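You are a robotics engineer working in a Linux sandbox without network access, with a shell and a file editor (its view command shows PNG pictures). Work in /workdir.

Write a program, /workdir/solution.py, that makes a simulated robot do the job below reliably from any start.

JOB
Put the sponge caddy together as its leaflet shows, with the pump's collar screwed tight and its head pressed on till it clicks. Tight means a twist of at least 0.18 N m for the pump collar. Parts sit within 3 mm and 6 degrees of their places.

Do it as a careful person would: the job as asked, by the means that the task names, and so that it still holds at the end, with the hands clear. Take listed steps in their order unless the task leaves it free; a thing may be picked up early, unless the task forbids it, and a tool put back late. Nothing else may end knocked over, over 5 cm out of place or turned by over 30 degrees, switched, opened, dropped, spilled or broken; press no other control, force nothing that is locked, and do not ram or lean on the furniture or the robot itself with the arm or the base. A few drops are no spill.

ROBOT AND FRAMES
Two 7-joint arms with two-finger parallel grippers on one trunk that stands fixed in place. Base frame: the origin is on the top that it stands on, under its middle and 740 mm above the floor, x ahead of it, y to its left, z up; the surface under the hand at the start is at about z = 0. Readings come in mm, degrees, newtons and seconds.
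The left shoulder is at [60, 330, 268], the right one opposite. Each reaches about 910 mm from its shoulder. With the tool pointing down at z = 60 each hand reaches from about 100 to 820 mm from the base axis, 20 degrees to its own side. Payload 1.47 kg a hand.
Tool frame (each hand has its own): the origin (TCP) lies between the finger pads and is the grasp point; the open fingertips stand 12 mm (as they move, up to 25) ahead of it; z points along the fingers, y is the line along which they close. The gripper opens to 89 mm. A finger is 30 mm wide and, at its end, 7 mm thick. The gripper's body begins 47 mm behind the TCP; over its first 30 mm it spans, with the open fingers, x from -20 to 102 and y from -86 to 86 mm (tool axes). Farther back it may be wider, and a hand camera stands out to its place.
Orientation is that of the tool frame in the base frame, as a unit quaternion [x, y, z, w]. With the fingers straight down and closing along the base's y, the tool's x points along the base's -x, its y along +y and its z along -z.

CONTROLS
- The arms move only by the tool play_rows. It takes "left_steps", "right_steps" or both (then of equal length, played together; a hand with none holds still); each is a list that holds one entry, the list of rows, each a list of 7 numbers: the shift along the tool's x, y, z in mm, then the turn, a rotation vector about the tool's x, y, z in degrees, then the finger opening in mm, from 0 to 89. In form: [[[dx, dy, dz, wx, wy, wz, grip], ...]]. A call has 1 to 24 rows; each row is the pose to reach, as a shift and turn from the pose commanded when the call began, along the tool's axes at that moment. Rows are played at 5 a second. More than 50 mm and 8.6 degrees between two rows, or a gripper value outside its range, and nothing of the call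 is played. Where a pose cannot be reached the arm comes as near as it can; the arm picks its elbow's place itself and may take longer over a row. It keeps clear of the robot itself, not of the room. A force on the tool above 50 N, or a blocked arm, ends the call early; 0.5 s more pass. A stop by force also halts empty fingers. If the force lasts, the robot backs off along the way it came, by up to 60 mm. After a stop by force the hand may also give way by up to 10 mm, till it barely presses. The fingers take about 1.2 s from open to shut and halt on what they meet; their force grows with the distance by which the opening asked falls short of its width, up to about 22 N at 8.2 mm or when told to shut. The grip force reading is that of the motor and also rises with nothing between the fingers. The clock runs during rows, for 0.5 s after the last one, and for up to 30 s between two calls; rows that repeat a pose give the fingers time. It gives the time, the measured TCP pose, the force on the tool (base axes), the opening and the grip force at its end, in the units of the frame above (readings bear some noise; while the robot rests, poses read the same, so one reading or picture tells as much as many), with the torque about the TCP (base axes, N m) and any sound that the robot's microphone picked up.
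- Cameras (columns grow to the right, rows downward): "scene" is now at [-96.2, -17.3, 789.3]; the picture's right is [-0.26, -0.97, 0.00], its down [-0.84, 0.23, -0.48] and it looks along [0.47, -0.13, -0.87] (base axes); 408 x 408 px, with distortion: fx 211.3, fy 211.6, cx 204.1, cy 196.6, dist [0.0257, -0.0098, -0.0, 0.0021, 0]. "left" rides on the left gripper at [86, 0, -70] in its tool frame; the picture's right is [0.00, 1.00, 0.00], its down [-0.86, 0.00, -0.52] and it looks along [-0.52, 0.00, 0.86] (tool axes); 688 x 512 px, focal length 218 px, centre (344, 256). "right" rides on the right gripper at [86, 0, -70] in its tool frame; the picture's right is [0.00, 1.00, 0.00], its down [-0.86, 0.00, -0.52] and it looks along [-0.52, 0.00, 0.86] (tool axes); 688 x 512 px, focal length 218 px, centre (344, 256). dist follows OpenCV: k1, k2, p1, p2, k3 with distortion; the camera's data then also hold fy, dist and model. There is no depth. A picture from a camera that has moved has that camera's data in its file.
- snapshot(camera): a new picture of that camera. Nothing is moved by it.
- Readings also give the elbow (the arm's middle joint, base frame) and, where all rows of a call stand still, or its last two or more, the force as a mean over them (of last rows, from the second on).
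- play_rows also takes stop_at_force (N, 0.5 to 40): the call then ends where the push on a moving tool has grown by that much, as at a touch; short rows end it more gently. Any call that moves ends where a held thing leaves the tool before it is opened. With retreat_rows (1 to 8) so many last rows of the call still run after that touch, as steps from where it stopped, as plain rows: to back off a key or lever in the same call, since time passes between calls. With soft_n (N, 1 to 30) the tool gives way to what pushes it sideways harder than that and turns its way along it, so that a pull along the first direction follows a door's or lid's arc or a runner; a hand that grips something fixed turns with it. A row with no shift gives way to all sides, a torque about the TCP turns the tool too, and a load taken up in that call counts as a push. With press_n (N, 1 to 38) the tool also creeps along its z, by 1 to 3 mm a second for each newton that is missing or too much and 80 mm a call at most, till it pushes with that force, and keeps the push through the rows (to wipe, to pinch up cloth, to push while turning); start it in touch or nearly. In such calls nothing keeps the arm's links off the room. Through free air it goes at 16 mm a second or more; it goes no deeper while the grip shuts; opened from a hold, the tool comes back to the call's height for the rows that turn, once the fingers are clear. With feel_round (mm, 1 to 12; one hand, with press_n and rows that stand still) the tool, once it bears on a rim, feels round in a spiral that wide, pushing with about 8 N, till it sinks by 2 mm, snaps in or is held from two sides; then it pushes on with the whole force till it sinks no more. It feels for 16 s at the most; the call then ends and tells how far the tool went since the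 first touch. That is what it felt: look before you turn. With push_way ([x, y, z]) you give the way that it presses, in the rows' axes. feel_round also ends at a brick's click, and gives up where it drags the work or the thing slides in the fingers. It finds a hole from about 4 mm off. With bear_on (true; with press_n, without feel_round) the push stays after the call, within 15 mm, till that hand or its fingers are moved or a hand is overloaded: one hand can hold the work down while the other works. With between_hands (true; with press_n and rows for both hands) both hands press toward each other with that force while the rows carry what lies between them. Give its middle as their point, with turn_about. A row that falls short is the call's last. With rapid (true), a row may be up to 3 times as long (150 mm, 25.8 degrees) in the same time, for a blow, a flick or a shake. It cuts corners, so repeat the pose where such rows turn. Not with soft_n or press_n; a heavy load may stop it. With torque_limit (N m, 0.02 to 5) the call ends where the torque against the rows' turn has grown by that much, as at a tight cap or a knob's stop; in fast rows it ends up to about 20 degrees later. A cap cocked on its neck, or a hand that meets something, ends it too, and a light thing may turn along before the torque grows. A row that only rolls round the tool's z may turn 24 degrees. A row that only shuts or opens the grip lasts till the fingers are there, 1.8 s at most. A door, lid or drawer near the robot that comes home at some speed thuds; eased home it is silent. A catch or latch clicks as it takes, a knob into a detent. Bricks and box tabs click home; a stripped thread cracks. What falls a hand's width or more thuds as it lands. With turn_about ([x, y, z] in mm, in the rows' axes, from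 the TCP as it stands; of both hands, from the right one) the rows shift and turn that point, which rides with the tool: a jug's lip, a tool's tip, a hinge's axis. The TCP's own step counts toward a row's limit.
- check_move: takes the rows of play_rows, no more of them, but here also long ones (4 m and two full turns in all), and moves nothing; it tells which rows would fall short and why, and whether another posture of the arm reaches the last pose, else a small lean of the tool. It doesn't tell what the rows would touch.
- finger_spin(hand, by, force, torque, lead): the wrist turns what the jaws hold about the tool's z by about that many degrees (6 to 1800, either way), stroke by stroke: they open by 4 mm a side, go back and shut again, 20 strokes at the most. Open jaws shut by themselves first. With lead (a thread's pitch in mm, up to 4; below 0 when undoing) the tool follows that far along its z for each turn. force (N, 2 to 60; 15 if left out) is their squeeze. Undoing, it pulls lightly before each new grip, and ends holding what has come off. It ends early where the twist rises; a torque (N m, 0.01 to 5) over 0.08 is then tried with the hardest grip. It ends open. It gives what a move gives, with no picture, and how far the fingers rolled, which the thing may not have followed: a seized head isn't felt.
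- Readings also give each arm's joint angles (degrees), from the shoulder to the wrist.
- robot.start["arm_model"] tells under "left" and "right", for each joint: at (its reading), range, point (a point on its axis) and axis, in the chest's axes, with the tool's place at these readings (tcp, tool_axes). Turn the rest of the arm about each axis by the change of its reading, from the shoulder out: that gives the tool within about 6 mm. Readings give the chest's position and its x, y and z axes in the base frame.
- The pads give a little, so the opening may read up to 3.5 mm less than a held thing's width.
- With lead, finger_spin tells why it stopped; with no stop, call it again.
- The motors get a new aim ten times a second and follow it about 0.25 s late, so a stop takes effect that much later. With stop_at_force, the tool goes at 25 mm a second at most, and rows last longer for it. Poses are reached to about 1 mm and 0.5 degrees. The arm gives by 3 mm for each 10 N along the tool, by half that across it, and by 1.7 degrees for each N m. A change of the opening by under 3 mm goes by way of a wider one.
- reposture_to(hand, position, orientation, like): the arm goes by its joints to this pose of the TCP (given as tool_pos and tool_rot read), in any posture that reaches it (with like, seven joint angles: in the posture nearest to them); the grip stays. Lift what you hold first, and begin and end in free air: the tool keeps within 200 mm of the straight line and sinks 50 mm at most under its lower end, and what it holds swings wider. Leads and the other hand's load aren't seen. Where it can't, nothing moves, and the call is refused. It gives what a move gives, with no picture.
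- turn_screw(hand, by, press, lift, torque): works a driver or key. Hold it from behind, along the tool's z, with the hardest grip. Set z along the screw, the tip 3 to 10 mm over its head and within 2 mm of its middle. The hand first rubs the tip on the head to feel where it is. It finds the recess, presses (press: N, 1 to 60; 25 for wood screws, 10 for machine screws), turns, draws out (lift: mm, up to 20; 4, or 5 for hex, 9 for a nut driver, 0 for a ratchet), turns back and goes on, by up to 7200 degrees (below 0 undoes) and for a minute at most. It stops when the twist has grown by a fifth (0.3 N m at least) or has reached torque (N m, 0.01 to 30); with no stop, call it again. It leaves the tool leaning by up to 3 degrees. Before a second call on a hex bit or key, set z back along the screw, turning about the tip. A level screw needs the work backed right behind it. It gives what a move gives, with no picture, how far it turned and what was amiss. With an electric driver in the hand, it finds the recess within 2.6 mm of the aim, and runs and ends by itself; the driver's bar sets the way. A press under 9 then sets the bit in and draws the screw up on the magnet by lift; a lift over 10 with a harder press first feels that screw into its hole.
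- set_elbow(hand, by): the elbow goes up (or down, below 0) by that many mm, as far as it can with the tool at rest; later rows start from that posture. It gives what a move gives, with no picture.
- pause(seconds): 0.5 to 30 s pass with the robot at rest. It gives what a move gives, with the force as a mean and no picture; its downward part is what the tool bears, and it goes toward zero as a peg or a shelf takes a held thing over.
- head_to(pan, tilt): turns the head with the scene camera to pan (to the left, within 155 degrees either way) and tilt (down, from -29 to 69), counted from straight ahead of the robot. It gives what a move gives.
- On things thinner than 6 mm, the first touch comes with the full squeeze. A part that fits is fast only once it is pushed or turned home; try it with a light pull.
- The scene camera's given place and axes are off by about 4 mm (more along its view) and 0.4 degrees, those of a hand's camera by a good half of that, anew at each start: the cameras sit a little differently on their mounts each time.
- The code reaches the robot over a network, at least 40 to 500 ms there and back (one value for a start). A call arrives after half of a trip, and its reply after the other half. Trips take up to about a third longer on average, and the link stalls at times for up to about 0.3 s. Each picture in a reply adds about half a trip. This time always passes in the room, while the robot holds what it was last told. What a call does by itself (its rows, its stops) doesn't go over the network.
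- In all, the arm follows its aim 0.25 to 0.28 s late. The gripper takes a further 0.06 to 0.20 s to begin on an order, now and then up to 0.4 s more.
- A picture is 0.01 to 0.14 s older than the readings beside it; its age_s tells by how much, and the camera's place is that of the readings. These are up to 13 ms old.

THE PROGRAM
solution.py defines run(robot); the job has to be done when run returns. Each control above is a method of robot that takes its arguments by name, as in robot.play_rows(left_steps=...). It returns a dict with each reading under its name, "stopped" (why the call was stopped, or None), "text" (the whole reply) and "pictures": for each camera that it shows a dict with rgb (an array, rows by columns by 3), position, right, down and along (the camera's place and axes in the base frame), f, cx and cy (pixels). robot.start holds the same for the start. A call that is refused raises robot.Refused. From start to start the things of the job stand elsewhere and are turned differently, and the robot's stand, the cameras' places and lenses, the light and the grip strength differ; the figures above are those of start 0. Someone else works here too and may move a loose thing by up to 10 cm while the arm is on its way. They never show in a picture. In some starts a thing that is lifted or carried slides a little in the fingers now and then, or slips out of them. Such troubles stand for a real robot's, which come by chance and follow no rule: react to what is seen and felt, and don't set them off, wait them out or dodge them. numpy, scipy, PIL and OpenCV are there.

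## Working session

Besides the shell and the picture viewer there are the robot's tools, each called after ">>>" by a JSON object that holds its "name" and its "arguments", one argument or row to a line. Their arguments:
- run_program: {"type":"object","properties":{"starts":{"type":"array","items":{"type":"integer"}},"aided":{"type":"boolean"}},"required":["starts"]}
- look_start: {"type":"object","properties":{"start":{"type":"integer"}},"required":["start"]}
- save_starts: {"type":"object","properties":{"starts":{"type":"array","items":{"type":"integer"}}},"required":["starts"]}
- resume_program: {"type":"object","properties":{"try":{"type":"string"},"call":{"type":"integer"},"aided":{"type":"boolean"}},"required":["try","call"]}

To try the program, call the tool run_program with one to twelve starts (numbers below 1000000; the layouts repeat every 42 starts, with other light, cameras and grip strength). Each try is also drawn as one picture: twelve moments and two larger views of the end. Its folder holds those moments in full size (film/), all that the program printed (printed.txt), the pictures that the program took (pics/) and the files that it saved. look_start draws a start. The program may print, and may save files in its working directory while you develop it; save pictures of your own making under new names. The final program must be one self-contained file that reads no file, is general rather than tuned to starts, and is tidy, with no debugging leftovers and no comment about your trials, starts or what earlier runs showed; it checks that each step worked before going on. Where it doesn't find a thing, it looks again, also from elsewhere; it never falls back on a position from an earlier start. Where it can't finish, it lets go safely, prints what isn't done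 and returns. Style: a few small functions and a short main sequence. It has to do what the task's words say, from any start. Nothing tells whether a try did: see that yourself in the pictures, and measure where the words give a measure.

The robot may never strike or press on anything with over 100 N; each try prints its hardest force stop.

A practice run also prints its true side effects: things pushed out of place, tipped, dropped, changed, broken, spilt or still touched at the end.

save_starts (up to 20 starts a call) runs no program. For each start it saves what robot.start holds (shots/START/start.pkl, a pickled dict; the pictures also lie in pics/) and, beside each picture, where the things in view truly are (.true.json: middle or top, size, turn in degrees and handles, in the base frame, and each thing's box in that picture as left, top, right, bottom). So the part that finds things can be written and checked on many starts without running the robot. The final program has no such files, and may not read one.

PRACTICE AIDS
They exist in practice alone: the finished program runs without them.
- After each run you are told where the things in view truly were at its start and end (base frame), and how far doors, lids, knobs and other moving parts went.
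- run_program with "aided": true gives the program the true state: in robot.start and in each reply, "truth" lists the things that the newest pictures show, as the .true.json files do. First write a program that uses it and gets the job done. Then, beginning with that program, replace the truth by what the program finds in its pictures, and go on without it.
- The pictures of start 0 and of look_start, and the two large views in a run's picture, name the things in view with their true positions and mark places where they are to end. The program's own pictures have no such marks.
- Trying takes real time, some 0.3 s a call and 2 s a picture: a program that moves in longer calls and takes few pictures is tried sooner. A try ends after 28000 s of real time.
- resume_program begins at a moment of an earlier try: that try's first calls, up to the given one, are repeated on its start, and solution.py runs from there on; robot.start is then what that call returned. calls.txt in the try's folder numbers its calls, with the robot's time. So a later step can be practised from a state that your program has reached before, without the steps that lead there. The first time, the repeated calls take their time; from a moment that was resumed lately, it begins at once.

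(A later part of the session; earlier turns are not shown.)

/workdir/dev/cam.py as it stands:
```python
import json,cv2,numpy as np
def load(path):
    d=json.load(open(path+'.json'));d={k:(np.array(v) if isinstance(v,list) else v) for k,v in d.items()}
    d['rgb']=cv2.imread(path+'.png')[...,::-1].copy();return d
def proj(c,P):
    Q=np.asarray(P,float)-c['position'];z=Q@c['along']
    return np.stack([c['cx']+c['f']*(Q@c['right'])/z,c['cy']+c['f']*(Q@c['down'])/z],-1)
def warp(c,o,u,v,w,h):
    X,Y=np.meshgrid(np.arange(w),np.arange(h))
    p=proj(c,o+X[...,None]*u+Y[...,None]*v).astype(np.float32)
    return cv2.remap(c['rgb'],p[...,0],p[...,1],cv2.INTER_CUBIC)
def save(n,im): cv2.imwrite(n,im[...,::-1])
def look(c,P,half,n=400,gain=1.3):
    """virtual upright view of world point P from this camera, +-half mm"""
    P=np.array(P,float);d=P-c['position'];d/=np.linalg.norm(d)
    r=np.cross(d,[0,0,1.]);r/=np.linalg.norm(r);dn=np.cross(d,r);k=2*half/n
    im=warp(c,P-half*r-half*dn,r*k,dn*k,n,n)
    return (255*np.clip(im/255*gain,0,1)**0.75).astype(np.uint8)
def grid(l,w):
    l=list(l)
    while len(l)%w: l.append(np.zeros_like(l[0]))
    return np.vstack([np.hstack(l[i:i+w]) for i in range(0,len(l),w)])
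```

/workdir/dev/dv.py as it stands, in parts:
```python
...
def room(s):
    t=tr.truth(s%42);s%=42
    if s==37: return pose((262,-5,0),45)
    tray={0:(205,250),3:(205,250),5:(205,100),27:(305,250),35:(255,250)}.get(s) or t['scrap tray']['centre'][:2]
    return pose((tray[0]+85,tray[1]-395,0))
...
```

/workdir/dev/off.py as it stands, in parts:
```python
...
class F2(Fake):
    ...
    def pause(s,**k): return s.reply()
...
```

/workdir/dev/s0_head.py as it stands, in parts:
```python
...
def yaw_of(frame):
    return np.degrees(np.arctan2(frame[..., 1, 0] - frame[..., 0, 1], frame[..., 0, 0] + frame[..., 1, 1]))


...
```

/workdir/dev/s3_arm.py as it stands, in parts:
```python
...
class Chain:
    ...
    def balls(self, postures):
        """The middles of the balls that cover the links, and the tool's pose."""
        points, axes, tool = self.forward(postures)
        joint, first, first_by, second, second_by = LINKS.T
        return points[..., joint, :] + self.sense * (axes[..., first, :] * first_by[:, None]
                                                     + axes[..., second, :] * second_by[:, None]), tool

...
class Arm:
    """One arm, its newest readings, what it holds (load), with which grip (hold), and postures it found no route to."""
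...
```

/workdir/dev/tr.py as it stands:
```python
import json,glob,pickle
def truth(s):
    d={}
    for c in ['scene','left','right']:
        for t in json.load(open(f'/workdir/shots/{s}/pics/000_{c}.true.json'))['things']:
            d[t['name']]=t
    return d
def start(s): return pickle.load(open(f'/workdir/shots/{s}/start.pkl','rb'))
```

```bash
cd /workdir/runs; sed -n 64,90p 036_start108/printed.txt | cut -c1-170; grep -n 'stop_at_force' 036_start108/trace.txt | awk -F: '{print $2,$3,$4}' | awk '$1>150 && $1<215' | cut -c1-200; echo; sed -n 108,118p 036_start109/printed.txt | cut -c1-170;  sed -n 246,259p 036_start109/printed.txt | cut -c1-170; sed -n 45,48p 036_start110/printed.txt | cut -c1-170
```

```text
FORCED DROP divider [ 456. -444.   97.]
the divider slipped out of the fingers; trying again
[35]    divider 0.29 fit 0.31 [0.27 0.27] 0 [ 46. -44.  30.] [-0. -0.  1.]
    divider 0.62 fit 0.60 [0.69 0.69] 0 [ 437. -451.    2.] [0.91 0.42 0.  ]
    divider 0.26 fit 0.41 [0.21 0.08] 0.02 [ 376. -275.   61.] [-0.01 -0.06  1.  ]
    divider 0.29 fit 0.46 [0.27 0.03] 0.02 [ 389. -294.   77.] [-0.25  0.11  0.96]
    divider 0.38 fit 0.58 [0.4  0.02] 0.02 [ 394. -280.   30.] [ 0.22 -0.17  0.96]
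    divider 0.60 fit 0.64 [0.68 0.68] 0.03 [ 437. -451.    2.] [-0.91 -0.42  0.05]
    divider 0.58 fit 0.60 [0.68 0.68] 0.03 [ 437. -451.    2.] [-0.91 -0.42 -0.01]
    divider 0.59 fit 0.61 [0.69 0.69] 0.03 [ 437. -451.    2.] [0.91 0.42 0.  ]
    divider 0.58 fit 0.60 [0.68 0.68] 0.03 [ 437. -451.    2.] [-0.91 -0.42 -0.01]
    divider 0.60 fit 0.63 [0.69 0.69] 0.03 [ 437. -451.    2.] [ 0.91  0.42 -0.02]
    divider 0.58 fit 0.60 [0.69 0.69] 0.03 [ 437. -451.    2.] [0.91 0.42 0.02]
plan divider table right grip 2.3 cost 3.7 (0, [-14, 7, 0, 149, 0, 24, -129], 0) (0, [71, -15, 0, 174, 0, 20, -49], 0)
[36]  track divider worth 1.00 [0.67] score 0.81 [-0.4 -0.5  0. ] [-0.   0.  -0.2] 
gripped divider 50.0 [ 0.5 -0.3 -0.1]
[37]  track divider worth 0.73 [0.7] score 0.73 [-1.1  0.2  0.1] [-0.1 -0.  -0.3] 
[38]  track divider worth 0.75 [0.72] score 0.75 [-0.3 -0.   0.5] [ 0.  -0.2  0.1] 
insert divider [ 0.9 -0.5 -0.7] [0.1 0.5 0.6] True 
[39]  track divider worth 1.00 [0.78] score 0.84 [ 0.8  0.6 -0. ] [ 0.   0.  -0.2] 
plan divider  right grip 3.3 cost 9.5 (60, [12, 37, 35, 126, -1, 80, -157], 0) (30, [77, -61, -70, 173, -100, 67, -76], 0)
[40]  track divider worth 1.00 [0.7] score 0.85 [ 0.6  0.7 -0. ] [ 0. -0.  0.] 
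the fingers met something at the divider; trying again
plan divider  right grip 3.3 cost 8.8 (60, [12, 37, 35, 126, -1, 80, -157], 0) (30, [77, -61, -70, 173, -100, 67, -76], 0)
[41]  track divider worth 1.00 [0.7] score 0.84 [-0.1 -0.2 -0. ] [ 0. -0.  0.] 
the fingers met something at the divider; trying again
plan divider  right grip 3.3 cost 9.8 (60, [12, 37, 35, 126, -1, 80, -157], 0) (30, [77, -61, -70, 173, -100, 67, -76], 0)
154 r play {'stop_at_force'  5} 10 [0.2, 0.2, 35.5, 0.0, -0.1, 0.0, 62.0] -> [423.0, -423.3, 24.0] F [0.4, 0.6, 1.3] T [0.01, 0.02, 0.02] w 61.7 {"right joints allow a turn about the tool's z of"  '[3
160 r play {'stop_at_force'  5} 8 [2.8, -0.5, 19.6, 0.2, 0.1, 0.3, 0.0] -> [138.5, -95.5, 32.7] F [-0.4, 0.6, 0.2] T [0.03, 0.02, 0.01] w 50.0 {"right joints allow a turn about the tool's z of"  '[230
163 r play {'stop_at_force'  3} 6 [-0.2, -0.3, 12.5, 0.1, -0.1, 0.1, 0.0] -> [139.3, -97.1, 24.1] F [0.1, 0.5, 0.6] T [-0.03, 0.01, 0.0] w 50.0 {'stopped'  "stopped in row 5 (right hand)
172 r play {'stop_at_force'  5} 9 [-0.4, 0.2, 34.6, -0.0, -0.0, -0.0, 89.0] -> [186.6, -106.4, 28.5] F [0.3, 0.5, 1.2] T [0.05, -0.08, -0.01] w 88.8 {'stopped'  "stopped in row 6 (right hand)
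177 r play {'stop_at_force'  5} 9 [-0.4, -1.7, 34.0, -0.2, -0.1, -0.1, 89.0] -> [186.2, -106.1, 27.7] F [-0.5, -0.5, 0.7] T [0.06, -0.11, -0.07] w 88.8 {'stopped'  "stopped in row 6 (right hand)
183 r play {'stop_at_force'  5} 10 [-0.2, -0.2, 35.4, -0.1, 0.1, 0.0, 89.0] -> [183.6, -107.2, 27.4] F [0.3, -0.4, 0.8] T [0.03, -0.09, 0.0] w 88.8 {'stopped'  "stopped in row 8 (right hand)
189 r play {'stop_at_force'  5} 10 [-0.5, 0.0, 35.1, -0.1, -0.0, -0.0, 86.0] -> [188.6, -104.4, 27.4] F [-0.3, 0.0, 1.5] T [0.15, -0.18, 0.02] w 85.4 {'stopped'  "stopped in row 8 (right hand)
195 r play {'stop_at_force'  5} 9 [0.0, -0.3, 34.7, -0.1, -0.1, -0.0, 86.0] -> [185.5, -106.5, 28.4] F [-0.3, 0.3, 0.5] T [0.04, -0.06, -0.02] w 85.4 {'stopped'  "stopped in row 7 (right hand)
200 r play {'stop_at_force'  5} 9 [-0.4, -0.1, 34.7, 0.1, -0.1, -0.0, 86.0] -> [185.9, -108.6, 28.7] F [0.4, -0.9, 0.6] T [0.08, -0.07, -0.06] w 85.4 {'stopped'  "stopped in row 7 (right hand)
206 r play {'stop_at_force'  5} 10 [0.4, 0.2, 35.2, 0.0, 0.0, -0.0, 86.0] -> [189.3, -105.9, 27.2] F [-0.8, -1.3, 2.4] T [0.14, -0.27, 0.0] w 85.4 {'stopped'  "stopped in row 8 (right hand)
214 r play {'stop_at_force'  5} 9 [-0.1, -0.4, 34.9, 0.1, -0.1, 0.1, 64.0] -> [57.7, -189.6, 80.4] F [-0.2, -0.1, -0.4] T [0.03, 0.0, -0.05] w 63.5 {"right joints allow a turn about the tool's z of"  

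FORCED DROP divider [ 457. -375.  121.]
the divider slipped out of the fingers; trying again
[41]    divider 0.50 fit 0.51 [0.5 0.5] 0 [ 455. -379.   30.] [-0.  0.  1.]
    divider 0.25 fit 0.26 [0.3 0.3] 0 [ 459. -375.    2.] [ 0.39  0.92 -0.  ]
    divider 0.23 fit 0.37 [0.15 0.1 ] 0.02 [ 294. -217.   59.] [-0.    0.03  1.  ]
    divider 0.23 fit 0.37 [0.17 0.09] 0.02 [ 292. -217.   54.] [-0.1   0.1   0.99]
    divider 0.26 fit 0.37 [0.36 0.03] 0.02 [ 272. -233.   27.] [-0.21  0.16  0.96]
    divider 0.54 fit 0.62 [0.57 0.57] 0.03 [ 456. -376.   30.] [ 0.05  0.09 -0.99]
    divider 0.53 fit 0.62 [0.57 0.57] 0.03 [ 456. -376.   30.] [ 0.05  0.09 -0.99]
    divider 0.31 fit 0.31 [0.42 0.42] 0.03 [ 456. -376.   33.] [ 0.65 -0.15 -0.74]
set aside divider
FORCED DROP head [345. -75. 173.]
the head slipped out of the fingers; trying again
[89]    head 0.45 fit 0.46 [0.46 0.42] 0 [ 420. -108.   11.] [0. 0. 1.]
    head 0.29 fit 0.35 [0.31 0.3 ] 0 [ 392. -109.   10.] [-0.2   0.97  0.16]
    head 0.32 fit 0.38 [0.34 0.31] 0 [ 408. -120.   10.] [ 0.99 -0.04  0.16]
    head 0.52 fit 0.57 [0.54 0.51] 0 [ 420. -107.   10.] [ 0.  0. -1.]
    head 0.17 fit 0.30 [0.12 0.03] 0.02 [ 337. -145.  161.] [ 0.01 -0.02  1.  ]
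    head 0.18 fit 0.29 [0.16 0.05] 0.02 [ 324. -147.  151.] [-0.13  0.01  0.99]
    head 0.25 fit 0.37 [0.28 0.05] 0.02 [ 337. -137.  123.] [0.08 0.07 0.99]
    head 0.52 fit 0.60 [0.54 0.49] 0.03 [ 409. -119.    6.] [ 0.05 -0.22  0.97]
    head 0.53 fit 0.65 [0.54 0.51] 0.03 [ 410. -120.   12.] [ 0.02 -0.02 -1.  ]
    head 0.41 fit 0.49 [0.48 0.43] 0.03 [ 410. -120.   13.] [ 0.33  0.03 -0.94]
    head 0.41 fit 0.50 [0.47 0.43] 0.03 [414. -96.  11.] [-0.   -0.01 -1.  ]
set aside head
plan grid  right grip 0.0 cost 0.8 (0, [-3, 11, 0, 141, 0, 28, 2], 0) (1, [51, 4, 0, 144, -1, 32, -78], 0)
[25]  track grid worth 0.95 [0.61] score 0.73 [-0.  -0.5  0. ] [ 0.  -0.   0.1] 
the fingers met something at the grid; trying again
plan grid  right grip 0.0 cost 1.1 (0, [-3, 11, 0, 141, 0, 28, 2], 0) (1, [51, 4, 0, 144, -1, 32, -78], 0)
```

```bash
cd /workdir/runs; grep -nE 'DROPS|FORCED|STEP FAILED|trying again|^plan|^=====|set aside' 036_start111/printed.txt | cut -c1-150 | sed -n '24,$p'; grep -h 'hardest press\|blocked' 036_start11[01]/trace.txt | cut -c1-420 | head; sed -n 1,40p /workdir/dev/dv.py | grep -n "def "; grep -n "^def " /workdir/dev/dv.py
```

```text
112:===== fit the divider
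114:plan divider  right grip 1.1 cost 2.3 (15, [-8, 9, 0, 143, -1, 13, -4], 0) (15, [31, -7, 0, 155, -23, 20, 51], 0)
117:FORCED DROP divider [ 435. -174.  180.]
118:the divider slipped out of the fingers; trying again
130:set aside divider
131:no hand can get hold of the divider; trying again
132:plan divider  right grip 1.6 cost 4.5 (13, [15, 6, 0, 138, 22, 39, -164], 0) (30, [23, 20, 0, 115, 12, 73, -164], 0)
152:===== fit the flask
154:plan flask  right grip 0.0 cost 0.4 (0, [8, -5, 0, 149, 0, 35, 25], 0) (0, [41, 8, 0, 132, 0, 40, -4], 0)
157:FORCED DROP flask [ 422. -109.  147.]
158:the flask slipped out of the fingers; trying again
194:the flask was not found; trying again
226:the flask was not found; trying again
262:the flask was not found; trying again
295:the flask was not found; trying again
324:the flask was not found; trying again
354:the flask was not found; trying again
391:STEP FAILED flask the flask was not found
404:===== fit the pump
405:===== fit the collar
406:===== tighten the collar
407:===== fit the head
408:===== fit the pot
410:plan pot  left grip 0.0 cost 0.7 (0, [72, 10, 0, 139, 0, 32, -2], 0) (0, [57, 41, 0, 87, 0, 52, -48], 0)
413:FORCED DROP pot [ 251. -123.  108.]
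414:the pot slipped out of the fingers; trying again
426:plan pot  left grip 0.0 cost 0.8 (0, [69, 20, 0, 124, 0, 37, 45], 0) (0, [57, 41, 0, 87, 0, 52, -18], 0)
440:===== fit the brush
442:plan brush  left grip 0.0 cost 0.7 (0, [65, -23, 0, 169, 0, 35, 5], 0) (0, [57, 39, 0, 86, 0, 55, -18], 0)
455:===== fit the rail
457:plan rail  right grip 0.0 cost 3.6 (29, [16, 33, 0, 83, 8, 92, -75], 0) (30, [23, 21, 0, 102, 11, 85, -71], 8)
458:set aside flask
459:plan flask table left grip 0.0 cost 0.3 (0, [50, 22, 0, 98, 0, 61, -2], 0) (0, [67, 14, 0, 126, 0, 40, 7], 0)
461:the flask is no longer where it was; trying again
491:the flask was not found; trying again
528:the flask was not found; trying again
564:plan rail  right grip 0.0 cost 1.3 (29, [16, 33, 0, 83, 8, 92, -75], 0) (30, [23, 21, 0, 102, 11, 85, -71], 0)
290 r repo  1 [] -> [188.6, -173.5, 78.4] F [-0.5, -0.9, -0.4] T [0.0, 0.0, -0.01] w 35.0 {'stopped': 'stopped (right hand): the arm was blocked (forearm on something outside); the commanded pose is now the measured one', 'hardest press of base, trunk or arm so far': '53 N', 'stops so far': '1', 'stopped (right hand)': 'the arm was blocked (forearm on something outside); the commanded pose is now the measured one'}
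291 r repo  1 [] -> [138.7, -113.6, 78.4] F [-0.1, -0.2, 0.7] T [0.0, 0.02, 0.01] w 35.0 {'hardest press of base, trunk or arm so far': '53 N', 'stops so far': '1'}
292 r repo  1 [] -> [425.0, 118.8, 451.6] F [-0.2, 0.3, -0.5] T [0.04, 0.0, -0.03] w 35.0 {'hardest press of base, trunk or arm so far': '53 N', 'stops so far': '1'}
293 r play  16 [-101.7, 0.7, 376.5, -0.2, -0.1, 0.1, 0.0] -> [427.8, 116.2, 63.6] F [-0.4, 0.1, 0.5] T [-0.04, 0.01, 0.01] w 35.0 {"right joints allow a turn about the tool's z of": '[230.0, -200.0]', 'hardest press of base, trunk or arm so far': '53 N', 'stops so far': '1'}
295 r play {'stop_at_force': 5} 8 [-4.6, -4.4, 21.8, 0.0, -0.5, -0.1, 0.0] -> [422.0, 120.8, 40.2] F [-0.2, -0.3, -0.4] T [0.01, -0.03, -0.05] w 35.0 {"right joints allow a turn about the tool's z of": '[230.0, -210.0]', 'hardest press of base, trunk or arm so far': '53 N', 'stops so far': '1'}
297 r play  3 [0.5, 2.9, -1.2, 0.0, -0.8, -0.0, 0.0] -> [424.7, 119.9, 41.1] F [0.0, -0.5, 0.0] T [0.0, 0.01, -0.03] w 35.0 {"right joints allow a turn about the tool's z of": '[220.0, -200.0]', 'hardest press of base, trunk or arm so far': '53 N', 'stops so far': '1'}
298 r play {'stop_at_force': 3} 6 [-3.0, -0.0, 11.9, -0.2, 0.1, -0.0, 0.0] -> [424.3, 121.0, 33.4] F [-0.6, 0.3, 1.4] T [0.03, 0.02, -0.02] w 35.0 {'stopped': "stopped in row 4 (right hand): the force on the tool changed by as much as was asked; the commanded pose now lies on the row's line, as far along as the tool got", "right joints allow a turn about the tool's z of": '[230.0, -200.0]', 'hardest press of base, tr
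299 r play  1 [-0.0, 0.0, 0.0, 0.0, 0.0, -0.0, 46.0] -> [425.2, 120.0, 33.4] F [0.3, -1.4, -0.4] T [-0.01, 0.0, -0.01] w 45.7 {"right joints allow a turn about the tool's z of": '[230.0, -200.0]', 'hardest press of base, trunk or arm so far': '53 N', 'stops so far': '1'}
300 r play  7 [-0.4, 0.9, -70.1, 0.0, 0.1, 0.0, 46.0] -> [418.3, 104.5, 102.4] F [-0.5, 0.2, -0.1] T [0.0, 0.07, -0.01] w 45.7 {"right joints allow a turn about the tool's z of": '[220.0, -200.0]', 'hardest press of base, trunk or arm so far': '53 N', 'stops so far': '1'}
302 r play  1 [3.6, 0.1, -14.6, -0.0, -0.0, -0.0, 46.0] -> [416.5, 103.5, 115.9] F [-0.1, 0.6, 0.7] T [0.01, -0.01, 0.01] w 45.7 {"right joints allow a turn about the tool's z of": '[220.0, -200.0]', 'hardest press of base, trunk or arm so far': '53 N', 'stops so far': '1'}
8:def cams(s):
11:def getview(run,name,cm,opening=89):
14:def shape_of(n): return globals()[n.upper().replace(' ','_')]
15:def true_poses(s):
22:    def __init__(s,shape,pose): s.shape,s.pose=shape,pose
23:def edges_of(sh,f,v,others=()):
25:def overlay(v,items,centre,half,n=480,others=(),gain=1.2):
33:def room(s):
38:def run_dir(run,s): return glob.glob(f'/workdir/runs/{run:03d}_start{s}')[0]
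39:def run_start(run,s):
8:def cams(s):
11:def getview(run,name,cm,opening=89):
14:def shape_of(n): return globals()[n.upper().replace(' ','_')]
15:def true_poses(s):
23:def edges_of(sh,f,v,others=()):
25:def overlay(v,items,centre,half,n=480,others=(),gain=1.2):
33:def room(s):
38:def run_dir(run,s): return glob.glob(f'/workdir/runs/{run:03d}_start{s}')[0]
39:def run_start(run,s):
42:def survey_views(run,s,count=8):
48:def offline_scene(run,s):
52:def err(th,T):
55:def rdir(run,s=None): return sorted(glob.glob(f'/workdir/runs/{run:03d}_start{"*" if s is None else s}'))[0]
56:def loadview(d,n,errors):
60:def event(run,k,s=None,when='after'):
71:def show(run,ks,s=None,n=520,half=None,when='after',cols=3,gain=1.2):
```

```bash
cd /workdir/runs; ls 036_start111 | grep -v pkl; grep -c . 036_start111/trace.txt; grep -n "hardest\|out of reach\|blocked" 036_start111/trace.txt | cut -c1-300 | head; grep -n "refused" 036_start111/printed.txt | cut -c1-140 | head -40; tail -5 036_start111/calls.txt; sed -n 56,90p /workdir/dev/dv.py
```

```text
calls.txt
film
film.png
pics
printed.txt
solution.py
trace.txt
736
202:277 r repo  1 [] -> [338.4, -209.3, 306.3] F [0.3, -0.7, -0.7] T [0.02, -0.04, 0.01] w 88.4 {'stopped': 'stopped (right hand): the arm was blocked (forearm on something outside); the commanded pose is now the measured one', 'hardest press of base, trunk or arm so far': '55 N', 'stops so far': '1
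203:278 r repo  1 [] -> [329.0, -269.1, 304.9] F [0.1, -0.4, -0.4] T [0.01, -0.05, 0.02] w 88.4 {'hardest press of base, trunk or arm so far': '55 N', 'stops so far': '1'}
204:279 r play  3 [0.5, 0.0, -0.1, 0.2, -0.0, 0.1, 89.0] -> [329.2, -268.1, 305.3] F [-0.2, 0.4, -0.1] T [0.0, -0.06, 0.01] w 88.4 {"right joints allow a turn about the tool's z of": '[340.0, -190.0]', 'hardest press of base, trunk or arm so far': '55 N', 'stops so far': '1'}
205:281 r play  5 [-0.1, 80.0, 0.2, 0.0, -0.0, -0.0, 89.0] -> [408.7, -267.8, 304.3] F [0.3, -0.2, 0.2] T [0.01, 0.0, -0.01] w 88.4 {"right joints allow a turn about the tool's z of": '[330.0, -170.0]', 'hardest press of base, trunk or arm so far': '55 N', 'stops so far': '1'}
206:283 r repo  1 [] -> [408.2, -319.5, 304.6] F [0.6, 0.3, 0.3] T [0.02, -0.04, -0.02] w 88.4 {'hardest press of base, trunk or arm so far': '55 N', 'stops so far': '1'}
207:284 r play  3 [-0.4, -0.1, -0.4, 0.1, 0.1, 0.1, 89.0] -> [408.1, -319.2, 305.8] F [0.0, 0.1, -0.3] T [-0.02, 0.02, -0.02] w 88.4 {"right joints allow a turn about the tool's z of": '[90.0, -340.0]', 'hardest press of base, trunk or arm so far': '55 N', 'stops so far': '1'}
208:286 r play  5 [-0.1, 79.9, 0.3, 0.0, 0.0, 0.1, 89.0] -> [327.9, -317.9, 302.6] F [0.0, 0.3, -0.6] T [-0.02, 0.0, -0.03] w 88.4 {"right joints allow a turn about the tool's z of": '[170.0, -360.0]', 'hardest press of base, trunk or arm so far': '55 N', 'stops so far': '1'}
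209:288 r repo  1 [] -> [478.3, -107.9, 220.3] F [0.3, 0.2, 0.7] T [0.02, 0.04, -0.02] w 88.4 {'hardest press of base, trunk or arm so far': '55 N', 'stops so far': '1'}
210:289 r play  3 [-0.1, 1.0, 0.3, -0.1, 0.0, 0.2, 89.0] -> [476.5, -109.6, 219.1] F [0.2, -0.1, 0.1] T [0.01, -0.01, 0.0] w 88.4 {"right joints allow a turn about the tool's z of": '[100.0, -240.0]', 'hardest press of base, trunk or arm so far': '55 N', 'stops so far': '1'}
211:291 r play  5 [0.0, 79.5, -0.4, -0.1, -0.0, 0.0, 89.0] -> [423.3, -169.2, 221.5] F [0.4, -1.0, -0.3] T [0.0, 0.0, 0.01] w 88.4 {"right joints allow a turn about the tool's z of": '[110.0, -290.0]', 'hardest press of base, trunk or arm so far': '55 N', 'stops so far': '1'}
1098 2912.2 s play_rows
1099 2914.4 s play_rows
1100 2914.6 s snapshot
1101 2918.1 s reposture_to
1102 2920.2 s play_rows
def loadview(d,n,errors):
    r=pickle.load(open(f'{d}/v{n:03d}.pkl','rb'));c=Camera.__new__(Camera);c.mount,c.table_shade,c.error=r['mount'],r['shade'],errors[r['hand']].copy()
    F=r['stated'];v=View(dict(position=F[:3,3],right=F[:3,0],down=F[:3,1],along=F[:3,2],f=r['focal'],cx=r['centre'][0]+.5,cy=r['centre'][1]+.5,rgb=cv2.imdecode(r['rgb'],1)),c,r['opening']);v.hand=r['hand'];v.number=n
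    return v
def event(run,k,s=None,when='after'):
    """-> entry, scene (with state), things, views"""
    d=rdir(run,s);e=pickle.load(open(f'{d}/e{k:03d}.pkl','rb'));st=e[when];s=int(d.split('start')[-1])
    views=[loadview(d,n,st['errors']) for n in e['views']];cm=cams(s%42)
    for v in views: cm[v.hand]=v.camera
    for v in views: v.camera=cm[v.hand]
    for h in cm: cm[h].error=st['errors'][h].copy()
    things=make_things();sc=Scene([A_(tr.start(s%42),h,cm[h]) for h in cm],list(things.values()),st['mat'])
    for n,(p,f) in st['poses'].items():
        if n in things: things[n].pose,things[n].fitted=p,f
    return e,sc,things,views
def show(run,ks,s=None,n=520,half=None,when='after',cols=3,gain=1.2):
    ims=[]
    for k in ks:
        e,sc,th,vs=event(run,k,s,when);t=th[e['thing']]
        im=overlay(vs[-1],[(t.shape,t.pose)],t.middle,half or norm(t.shape.size)*0.62,n,[(o.shape,o.pose) for o in sc.known([t])],gain)
        cv2.putText(im,f"{k} {t.name}",(5,20),0,0.6,(255,255,0),2);ims.append(im)
    while len(ims)%cols: ims.append(ims[0]*0)
    cv2.imwrite('/workdir/dev/a.png',np.vstack([np.hstack(ims[i:i+cols]) for i in range(0,len(ims),cols)])[...,::-1])
```

View /workdir/runs/036_start111/film.png

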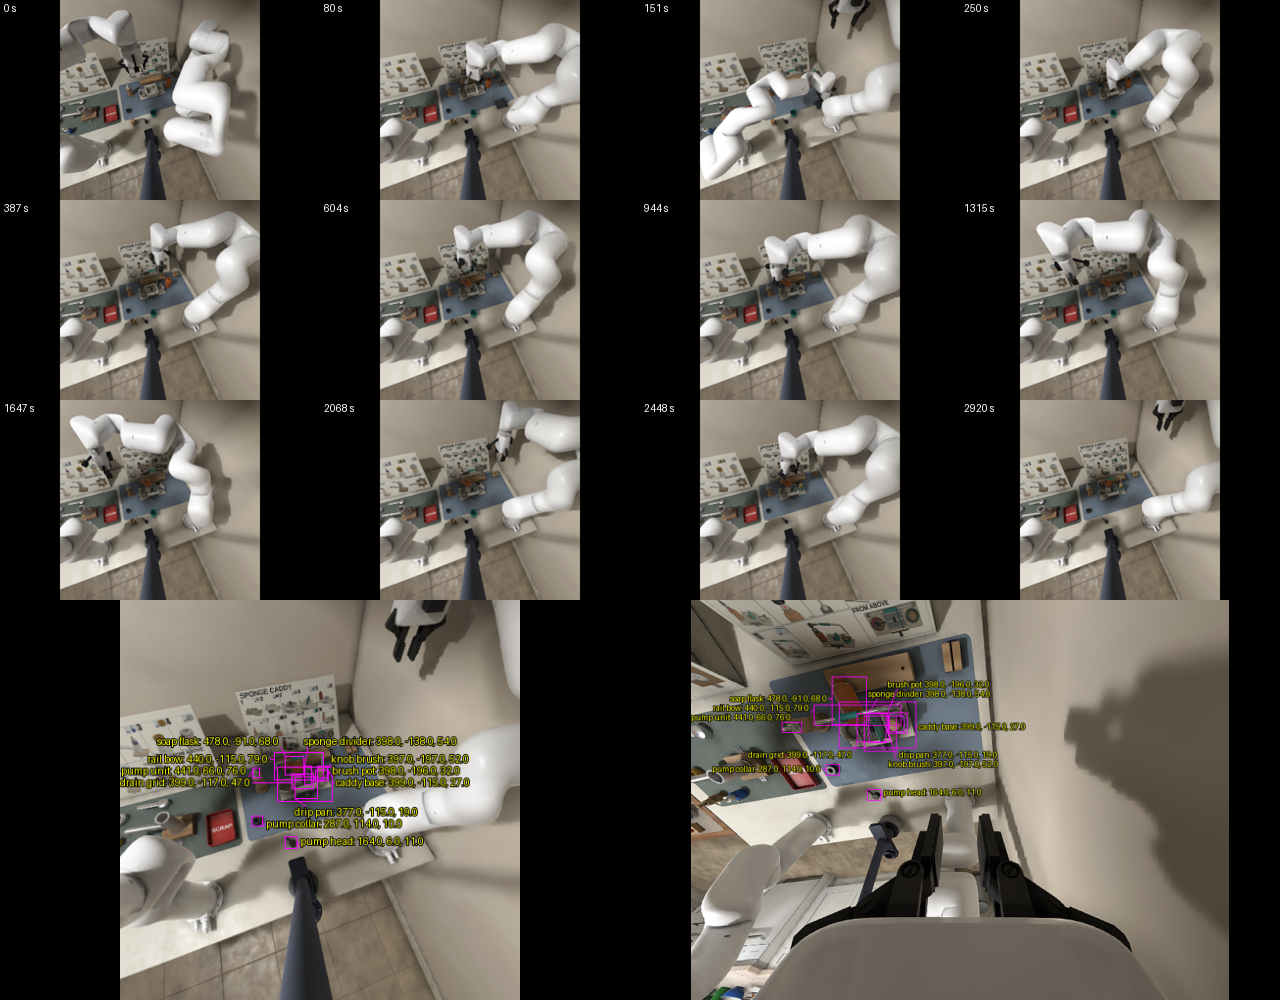

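```bash
cd /workdir/runs; awk '$1>=262 && $1<=279' 036_start111/trace.txt | cut -c1-210; sed -n 186,196p 036_start111/printed.txt | cut -c1-200; grep -n "blocked" 036_start111/printed.txt | cut -c1-100; echo; awk '$1>=284 && $1<=292' 036_start110/trace.txt | cut -c1-210; sed -n 176,186p 036_start110/printed.txt | cut -c1-200; sed -n 270,280p 036_start111/calls.txt; ls 036_start111/pics | head -5
```

```text
262 r repo  1 [] -> [461.3, -42.7, 234.5] F [-0.1, -0.7, 1.2] T [0.01, -0.01, 0.03] w 88.4 
263 r play  3 [-0.5, -0.0, 14.5, 0.0, -0.2, -0.2, 89.0] -> [460.1, -41.0, 219.8] F [0.6, 0.4, -0.5] T [-0.01, 0.01, -0.04] w 88.4 {"right joints allow a turn about the tool's z of": '[60.0, -290.0]'}
265 r play  5 [0.4, 79.7, -0.1, 0.0, -0.0, -0.0, 89.0] -> [382.4, -55.9, 220.8] F [0.9, -0.2, 0.4] T [0.01, 0.0, 0.04] w 88.4 {"right joints allow a turn about the tool's z of": '[50.0, -300.0]'}
267 r repo  1 [] -> [330.8, 101.5, 305.2] F [0.2, -0.5, -0.2] T [-0.02, -0.01, -0.04] w 88.4 
268 r play  3 [-0.1, 0.4, 0.2, 0.2, -0.0, 0.1, 89.0] -> [331.8, 101.1, 305.0] F [0.2, -0.4, 0.0] T [-0.03, 0.0, -0.01] w 88.4 {"right joints allow a turn about the tool's z of": '[200.0, -140.0]'}
270 r play  5 [0.1, 79.8, 0.1, 0.0, -0.0, -0.0, 89.0] -> [412.7, 102.2, 306.2] F [-0.1, 0.3, 0.3] T [0.0, -0.02, 0.0] w 88.4 {"right joints allow a turn about the tool's z of": '[220.0, -140.0]'}
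272 r repo  1 [] -> [410.1, -19.2, 305.2] F [0.2, 0.1, 0.3] T [0.0, -0.01, 0.0] w 88.4 
273 r play  3 [-0.1, -0.3, 0.2, -0.1, 0.2, 0.2, 89.0] -> [411.1, -19.0, 305.0] F [-0.5, 0.1, 0.7] T [0.0, 0.0, 0.02] w 88.4 {"right joints allow a turn about the tool's z of": '[40.0, -300.0]'}
275 r play  5 [0.1, 80.2, -0.0, -0.0, -0.1, -0.1, 89.0] -> [330.4, -18.8, 304.5] F [0.5, -0.6, -0.1] T [-0.01, -0.01, -0.02] w 88.4 {"right joints allow a turn about the tool's z of": '[40.0, -320.0]'}
277 r repo  1 [] -> [338.4, -209.3, 306.3] F [0.3, -0.7, -0.7] T [0.02, -0.04, 0.01] w 88.4 {'stopped': 'stopped (right hand): the arm was blocked (forearm on something outside); the commanded pose is now the m
278 r repo  1 [] -> [329.0, -269.1, 304.9] F [0.1, -0.4, -0.4] T [0.01, -0.05, 0.02] w 88.4 {'hardest press of base, trunk or arm so far': '55 N', 'stops so far': '1'}
279 r play  3 [0.5, 0.0, -0.1, 0.2, -0.0, 0.1, 89.0] -> [329.2, -268.1, 305.3] F [-0.2, 0.4, -0.1] T [0.0, -0.06, 0.01] w 88.4 {"right joints allow a turn about the tool's z of": '[340.0, -190.0]', 'hardest pre
[68]    flask 0.13 fit 0.12 [0.14 0.14] 0 [ 88. 282.  56.] [ 0. -0.  1.]
    flask 0.14 fit 0.17 [0.18 0.18] 0 [103. 281.  26.] [-0.11  0.99 -0.  ]
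    flask 0.13 fit 0.24 [0.1  0.01] 0.02 [402. -33.  87.] [0.07 0.03 1.  ]
    flask 0.14 fit 0.25 [0.11 0.01] 0.02 [402. -30.  88.] [0.07 0.08 0.99]
    flask 0.10 fit 0.18 [ 0.1 -0. ] 0.02 [382. -26.  75.] [-0.44  0.22  0.87]
    flask 0.34 fit 0.38 [0.45 0.41] 0.03 [458. -97.  78.] [-0.87 -0.28  0.4 ]
    flask 0.34 fit 0.38 [0.45 0.41] 0.03 [458. -97.  77.] [-0.88 -0.28  0.39]
    flask 0.31 fit 0.31 [0.46 0.41] 0.03 [459. -97.  76.] [-0.86 -0.28  0.43]
the flask was not found; trying again
[69]    flask 0.13 fit 0.14 [0.12 0.12] 0 [101. 259.  56.] [-0.  0.  1.]
    flask 0.16 fit 0.20 [0.18 0.18] 0 [108. 273.  26.] [-0.13  0.99 -0.  ]
168:the right arm was stopped: stopped (right hand): the arm was blocked (forearm on something outsi
185:the right arm was stopped: stopped (right hand): the arm was blocked (forearm on something outsi
252:the right arm was stopped: stopped (right hand): the arm was blocked (forearm on something outsi
253:the right arm was stopped: stopped (right hand): the arm was blocked (forearm on something outsi
302:the right arm was stopped: stopped (right hand): the arm was blocked (forearm on something outsi
364:the right arm was stopped: stopped (right hand): the arm was blocked (forearm on something outsi
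365:the right arm was stopped: stopped (right hand): the arm was blocked (forearm on something outsi
366:the right arm was stopped: stopped (right hand): the arm was blocked (forearm on something outsi
482:the right arm was stopped: stopped (right hand): the arm was blocked (forearm on something outsi
502:the right arm was stopped: stopped (right hand): the arm was blocked (forearm on something outsi
503:the right arm was stopped: stopped (right hand): the arm was blocked (forearm on something outsi
519:the right arm was stopped: stopped (right hand): the arm was blocked (forearm on something outsi
538:the right arm was stopped: stopped (right hand): the arm was blocked (forearm on something outsi

284 r play  3 [0.7, 0.1, 0.0, 0.4, 0.0, -0.2, 46.0] -> [206.8, -163.3, 101.1] F [-0.2, -0.4, -0.5] T [0.04, -0.02, 0.0] w 45.9 {"right joints allow a turn about the tool's z of": '[360.0, -70.0]'}
286 r play  3 [1.0, -1.1, 35.3, 0.2, 0.0, -0.7, 46.0] -> [198.0, -168.0, 68.5] F [-0.4, -0.1, 0.4] T [0.03, -0.02, 0.0] w 45.9 {"right joints allow a turn about the tool's z of": '[360.0, -60.0]'}
287 r play {'stop_at_force': 5} 10 [-0.3, -0.1, 35.3, -0.1, -0.1, -0.0, 46.0] -> [190.5, -172.8, 32.8] F [0.3, -0.4, -0.2] T [-0.01, -0.02, -0.01] w 45.9 {"right joints allow a turn about the tool's z of": '[36
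288 r play  1 [0.0, 0.0, 0.0, -0.0, -0.0, 0.0, 0.0] -> [190.6, -172.7, 32.9] F [-0.4, -0.1, 0.4] T [0.03, 0.03, 0.01] w 35.0 {"right joints allow a turn about the tool's z of": '[360.0, -10.0]'}
289 r play  3 [11.6, -0.2, -43.2, 0.0, -0.0, -0.0, 0.0] -> [190.9, -172.8, 78.4] F [-0.4, -0.1, -0.2] T [-0.01, 0.02, 0.02] w 35.0 {"right joints allow a turn about the tool's z of": '[360.0, -70.0]'}
290 r repo  1 [] -> [188.6, -173.5, 78.4] F [-0.5, -0.9, -0.4] T [0.0, 0.0, -0.01] w 35.0 {'stopped': 'stopped (right hand): the arm was blocked (forearm on something outside); the commanded pose is now the mea
291 r repo  1 [] -> [138.7, -113.6, 78.4] F [-0.1, -0.2, 0.7] T [0.0, 0.02, 0.01] w 35.0 {'hardest press of base, trunk or arm so far': '53 N', 'stops so far': '1'}
292 r repo  1 [] -> [425.0, 118.8, 451.6] F [-0.2, 0.3, -0.5] T [0.04, 0.0, -0.03] w 35.0 {'hardest press of base, trunk or arm so far': '53 N', 'stops so far': '1'}
[74]  track brush worth 1.00 [0.47 0.33 0.32] score 0.54 [0.6 0.2 0. ] [-0. -0.  0.] 
plan collar  right grip 2.5 cost 5.0 (15, [46, -16, 0, 169, 8, 40, -165], 0) (74, [10, 12, 0, 143, 57, 87, 21], 0)
[75]  track collar worth 1.00 [0.51 0.51 0.47] score 0.72 [-0.6 -1.7 -0.1] [-0.   0.   0.8] 
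gripped collar 35.0 [-0.4 -0.1  0.4]
the right arm was stopped: stopped (right hand): the arm was blocked (forearm on something outside); the commanded pose is now the measured one; trying again
[76]  track collar worth 0.77 [0.55 0.46] score 0.54 [-0.6  0.1  0.2] [-0.   0.4  0. ] 
[77]  track collar worth 0.75 [0.57 0.46] score 0.47 [-0.1  0.1  0.1] [ 0.   0.7 -0. ] 
insert collar [-0.3  1.5 -0.1] [-0.6  0.3  1.4] True 
[78]  track collar worth 1.00 [0.35 0.51 0.48] score 0.70 [-1.6  3.1 -0.1] [ 0.  -0.  -0.5] 
plan collar  left grip 1.5 cost 3.7 (45, [50, 24, 0, 127, -51, 59, 148], 0) (45, [74, 38, 0, 82, -15, 102, -18], 0)
[79]  track collar worth 1.00 [0.51 0.39 0.36] score 0.49 [ 0.1 -0.3 -0. ] [ 0.   0.  -0.4] 
270 544.3 s play_rows
271 544.5 s snapshot
272 549.1 s reposture_to
273 550.5 s play_rows
274 550.8 s snapshot
275 552.6 s play_rows
276 552.9 s snapshot
277 558.4 s reposture_to
278 560.2 s reposture_to
279 561.5 s play_rows
280 561.8 s snapshot
000_left.json
000_left.png
000_right.json
000_right.png
000_scene.json
```

```bash
cd /workdir; cat > solution.py <<'EOF'
def run(robot):
    r = robot.pause(seconds=0.5)
    for k in r:
        if k.startswith("right") or k in ("stopped",): print(k, r[k])
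    print(robot.start.get("text", "")[:900])
EOF
sed -n 158,170p runs/036_start111/printed.txt | cut -c1-150; grep -n 'blocked' runs/036_start111/trace.txt | cut -c1-70
```

```text
the flask slipped out of the fingers; trying again
[65]    flask 0.11 fit 0.12 [0.08 0.1 ] 0 [176. 126.  56.] [-0.  0.  1.]
    flask 0.12 fit 0.15 [0.16 0.15] 0 [116. 176.  26.] [ 0.11 -0.99  0.  ]
    flask 0.12 fit 0.22 [0.11 0.01] 0.02 [394. -35.  86.] [-0.09 -0.01  1.  ]
    flask 0.14 fit 0.25 [ 0.13 -0.01] 0.02 [394. -28.  84.] [-0.09  0.13  0.99]
    flask 0.13 fit 0.24 [0.12 0.  ] 0.02 [410. -31.  82.] [0.24 0.08 0.97]
    flask 0.33 fit 0.35 [0.44 0.4 ] 0.03 [459. -97.  76.] [-0.87 -0.29  0.4 ]
    flask 0.33 fit 0.35 [0.45 0.41] 0.03 [460. -96.  76.] [-0.84 -0.24  0.49]
    flask 0.34 fit 0.31 [0.44 0.4 ] 0.03 [461. -95.  77.] [-0.8  -0.22  0.56]
    flask 0.34 fit 0.32 [0.45 0.4 ] 0.03 [461. -95.  75.] [-0.82 -0.24  0.52]
the right arm was stopped: stopped (right hand): the arm was blocked (forearm on something outside); the commanded pose is now the measured one
[66]    flask 0.13 fit 0.13 [0.14 0.14] 0 [ 71. 297.  56.] [-0. -0.  1.]
    flask 0.11 fit 0.14 [0.15 0.15] 0 [107. 283.  26.] [0.01 1.   0.  ]
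202:277 r repo  1 [] -> [338.4, -209.3, 306.3] F [0.3, -0.7, -0.7] T [
229:320 r repo  1 [] -> [328.6, -210.8, 304.4] F [0.2, 0.2, 0.4] T [-0
327:474 r repo  1 [] -> [331.0, -212.9, 305.7] F [0.2, 0.0, 0.4] T [-0
328:475 r repo  1 [] -> [332.4, -215.2, 305.6] F [0.3, 0.7, -0.4] T [0
392:579 r repo  1 [] -> [332.5, -164.8, 305.9] F [-0.8, -0.3, -0.2] T 
490:733 r repo  1 [] -> [339.3, -176.9, 308.3] F [-0.1, 0.5, -0.2] T [
491:734 r repo  1 [] -> [332.3, -153.5, 305.8] F [0.0, 0.2, 0.2] T [0.
492:735 r repo  1 [] -> [324.8, -204.8, 308.6] F [0.2, 0.8, -0.3] T [0
629:933 r repo  1 [] -> [328.0, -209.7, 304.2] F [-0.1, 0.3, 1.1] T [0
648:964 r repo  1 [] -> [345.6, -172.2, 309.0] F [-0.1, 0.5, 0.8] T [0
649:965 r repo  1 [] -> [332.7, -206.9, 309.5] F [-0.5, 0.0, -0.5] T [
674:1006 r repo  1 [] -> [330.6, -211.1, 306.4] F [-0.4, -0.3, 0.0] T 
693:1037 r repo  1 [] -> [339.7, -157.5, 308.8] F [0.8, 0.0, 0.4] T [-
```

>>> {"name": "resume_program", "arguments": {
  "try": "036_start111",
  "call": 277
}}

```text
start 111: the program ran to its end; ended at 560 s after 1 calls; force stops 0; side effects: none; picture: runs/037_start111/film.png
truly, at the start (base frame, mm): caddy base middle [401.0, -114.0, 27.0], turned -90.0 degrees; drip pan middle [213.0, -324.0, 11.0], turned 2.0 degrees; drain grid middle [419.0, -415.0, 16.0], turned 5.0 degrees; sponge divider middle [526.0, -391.0, 30.0], turned -93.0 degrees; soap flask middle [422.0, -278.0, 56.0], turned 170.0 degrees; pump unit middle [441.0, 66.0, 76.0], turned -89.0 degrees; brush pot middle [195.0, -72.0, 24.0], turned 51.0 degrees; knob brush middle [173.0, 89.0, 40.0], turned 13.0 degrees; rail bow middle [525.0, -159.0, 75.0], turned -91.0 degrees; pump collar middle [287.0, 114.0, 10.0], turned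 179.0 degrees; pump head middle [164.0, 6.0, 11.0], turned 32.0 degrees; turned pump stand middle [441.0, 66.0, 50.0], turned -89.0 degrees; long drilled block middle [526.0, -159.0, 17.0], turned -91.0 degrees; slotted block middle [526.0, -391.0, 11.0], turned -93.0 degrees; leaflet middle [683.0, -154.0, 133.0], turned -91.0 degrees; scrap tray middle [305.0, 250.0, 11.0], turned 0.0 degrees
truly, at the end (base frame, mm): caddy base middle [400.0, -116.0, 27.0], turned -90.0 degrees; drip pan middle [378.0, -116.0, 19.0], turned -90.0 degrees; drain grid middle [399.0, -117.0, 46.0], turned 90.0 degrees; sponge divider middle [399.0, -139.0, 54.0], turned -90.0 degrees; soap flask middle [478.0, -91.0, 68.0], turned 0.0 degrees; pump unit middle [441.0, 66.0, 76.0], turned -89.0 degrees; brush pot middle [195.0, -72.0, 24.0], turned 51.0 degrees; knob brush middle [173.0, 89.0, 40.0], turned 13.0 degrees; rail bow middle [527.0, -159.0, 75.0], turned -91.0 degrees; pump collar middle [287.0, 114.0, 10.0], turned 179.0 degrees; pump head middle [164.0, 6.0, 11.0], turned 32.0 degrees; long drilled block middle [526.0, -159.0, 17.0], turned -91.0 degrees; turned pump stand middle [441.0, 66.0, 50.0], turned -89.0 degrees; slotted block middle [525.0, -393.0, 11.0], turned -93.0 degrees; leaflet middle [683.0, -154.0, 133.0], turned -91.0 degrees
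stopped None
right_tool_pos [338.5, -208.9, 306.2]
right_tool_rot [0.859, 0.511, -0.004, 0.002]
right_contact_force [0.3, -0.5, 0.2]
right_mean force [-0.03, 0.25, -0.16]
right_wrist_torque [-0.01, 0.01, 0.0]
right_gripper_width 88.7
right_gripper_force 0.2
right_joint angles [19.1, -34.3, 3.5, 134.7, 1.7, 79.9, -39.8]
right_elbow [-54.8, -366.7, 540.1]
time_s: 558.4
left_tool_pos: [247.0, 551.7, 538.1]
left_tool_rot: [0.906, 0.423, 0.0, -0.001]
left_contact_force: [-0.4, 0.1, 0.5]
left_wrist_torque: [0.0, -0.01, 0.01]
left_gripper_width: 16.1
left_gripper_force: 0.0
left_joint angles: [-50.9, -21.1, 0.8, 84.1, 0.2, 116.9, -0.1]
left_elbow: [23.9, 285.3, 558.1]
right_tool_pos: [338.5, -209.0, 306.2]
right_tool_rot: [0.859, 0.511, -0.004, 0.002]
right_contact_force: [-0.5, -0.4, -0.1]
right_wrist_torque: [0.04, -0.02, 0.03]
right_gripper_width: 88.7
right_gripper_force: 0.1
right_joint angles: [19.1, -34.3, 3.5, 134.7, 1.7, 79.9, -39.8]
right_elbow: [-54.8, -366.7, 540.1]
the right forearm leant on something, up to 55 N
chest position: [0.1, -0.1, 268.2]
chest axes: [[1.0, 0.0, 0.0], [0.0, 1.0, 0.0], [0.0, 0.0, 1.0]]
head pan, tilt: [-18.2, 59.8]
hardest press of base, trunk or arm so far: 55 N
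stops so far: 1
stopped (right hand): the a
```

```bash
cd /workdir/dev; cat > t36.py <<'EOF'
from dv import *
for s in (108,109,110,111):
    st=pickle.load(open(f'/workdir/runs/036_start{s}/start.pkl','rb'))
    e=pickle.load(open(f'/workdir/runs/036_start{s}/e020.pkl','rb'))['before'];print(s,'mat',e['mat'][:2,3].round(1),yaw_of(e['mat']).round(2),'true',room(s%42)[:2,3],yaw_of(room(s%42)))
class R: start=st
A=Arm(R,'right')
b=A.chain.balls(np.array([19.1, -34.3, 3.5, 134.7, 1.7, 79.9, -39.8]))[0];print(b.round()[:12].tolist())
st=pickle.load(open(f'/workdir/runs/036_start110/start.pkl','rb'))
class R: start=st
A=Arm(R,'right')
for q in ([46, -16, 0, 169, 8, 40, -165],[10, 12, 0, 143, 57, 87, 21]): print(A.chain.balls(np.array(q,float))[0].round()[:12].tolist())
EOF
python t36.py; sed -n 33,37p dv.py; ls ../runs/037_start111/film
```

```text
108 mat [ 394.5 -394.5] 0.4 true [ 390. -395.] 0.0
109 mat [ 344.  -197.5] 0.0 true [ 340. -195.] 0.0
110 mat [ 392. -144.] 0.4 true [ 390. -145.] 0.0
111 mat [ 389.5 -149. ] -0.4 true [ 390. -145.] 0.0
[[32.0, -250.0, 268.0], [-10.0, -265.0, 334.0], [-43.0, -292.0, 392.0], [-57.0, -371.0, 450.0], [-65.0, -344.0, 539.0], [-48.0, -387.0, 541.0], [-30.0, -430.0, 542.0], [24.0, -408.0, 531.0], [84.0, -381.0, 598.0], [59.0, -318.0, 596.0], [114.0, -297.0, 585.0], [171.0, -295.0, 575.0]]
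[[-1.0, -271.0, 268.0], [-16.0, -287.0, 345.0], [-19.0, -311.0, 412.0], [18.0, -374.0, 479.0], [21.0, -335.0, 564.0], [55.0, -367.0, 564.0], [88.0, -399.0, 564.0], [107.0, -380.0, 511.0], [171.0, -313.0, 499.0], [122.0, -265.0, 499.0], [141.0, -246.0, 445.0], [171.0, -243.0, 395.0]]
[[45.0, -246.0, 268.0], [62.0, -243.0, 346.0], [79.0, -256.0, 415.0], [105.0, -322.0, 483.0], [166.0, -286.0, 544.0], [174.0, -332.0, 544.0], [182.0, -377.0, 544.0], [207.0, -373.0, 489.0], [298.0, -357.0, 474.0], [287.0, -290.0, 474.0], [312.0, -286.0, 420.0], [321.0, -295.0, 363.0]]
def room(s):
    t=tr.truth(s%42);s%=42
    if s==37: return pose((262,-5,0),45)
    tray={0:(205,250),3:(205,250),5:(205,100),27:(305,250),35:(255,250)}.get(s) or t['scrap tray']['centre'][:2]
    return pose((tray[0]+85,tray[1]-395,0))
00_0s.png
01_20s.png
02_73s.png
03_92s.png
04_142s.png
05_183s.png
06_218s.png
07_279s.png
08_329s.png
09_387s.png
10_486s.png
11_560s.png
```

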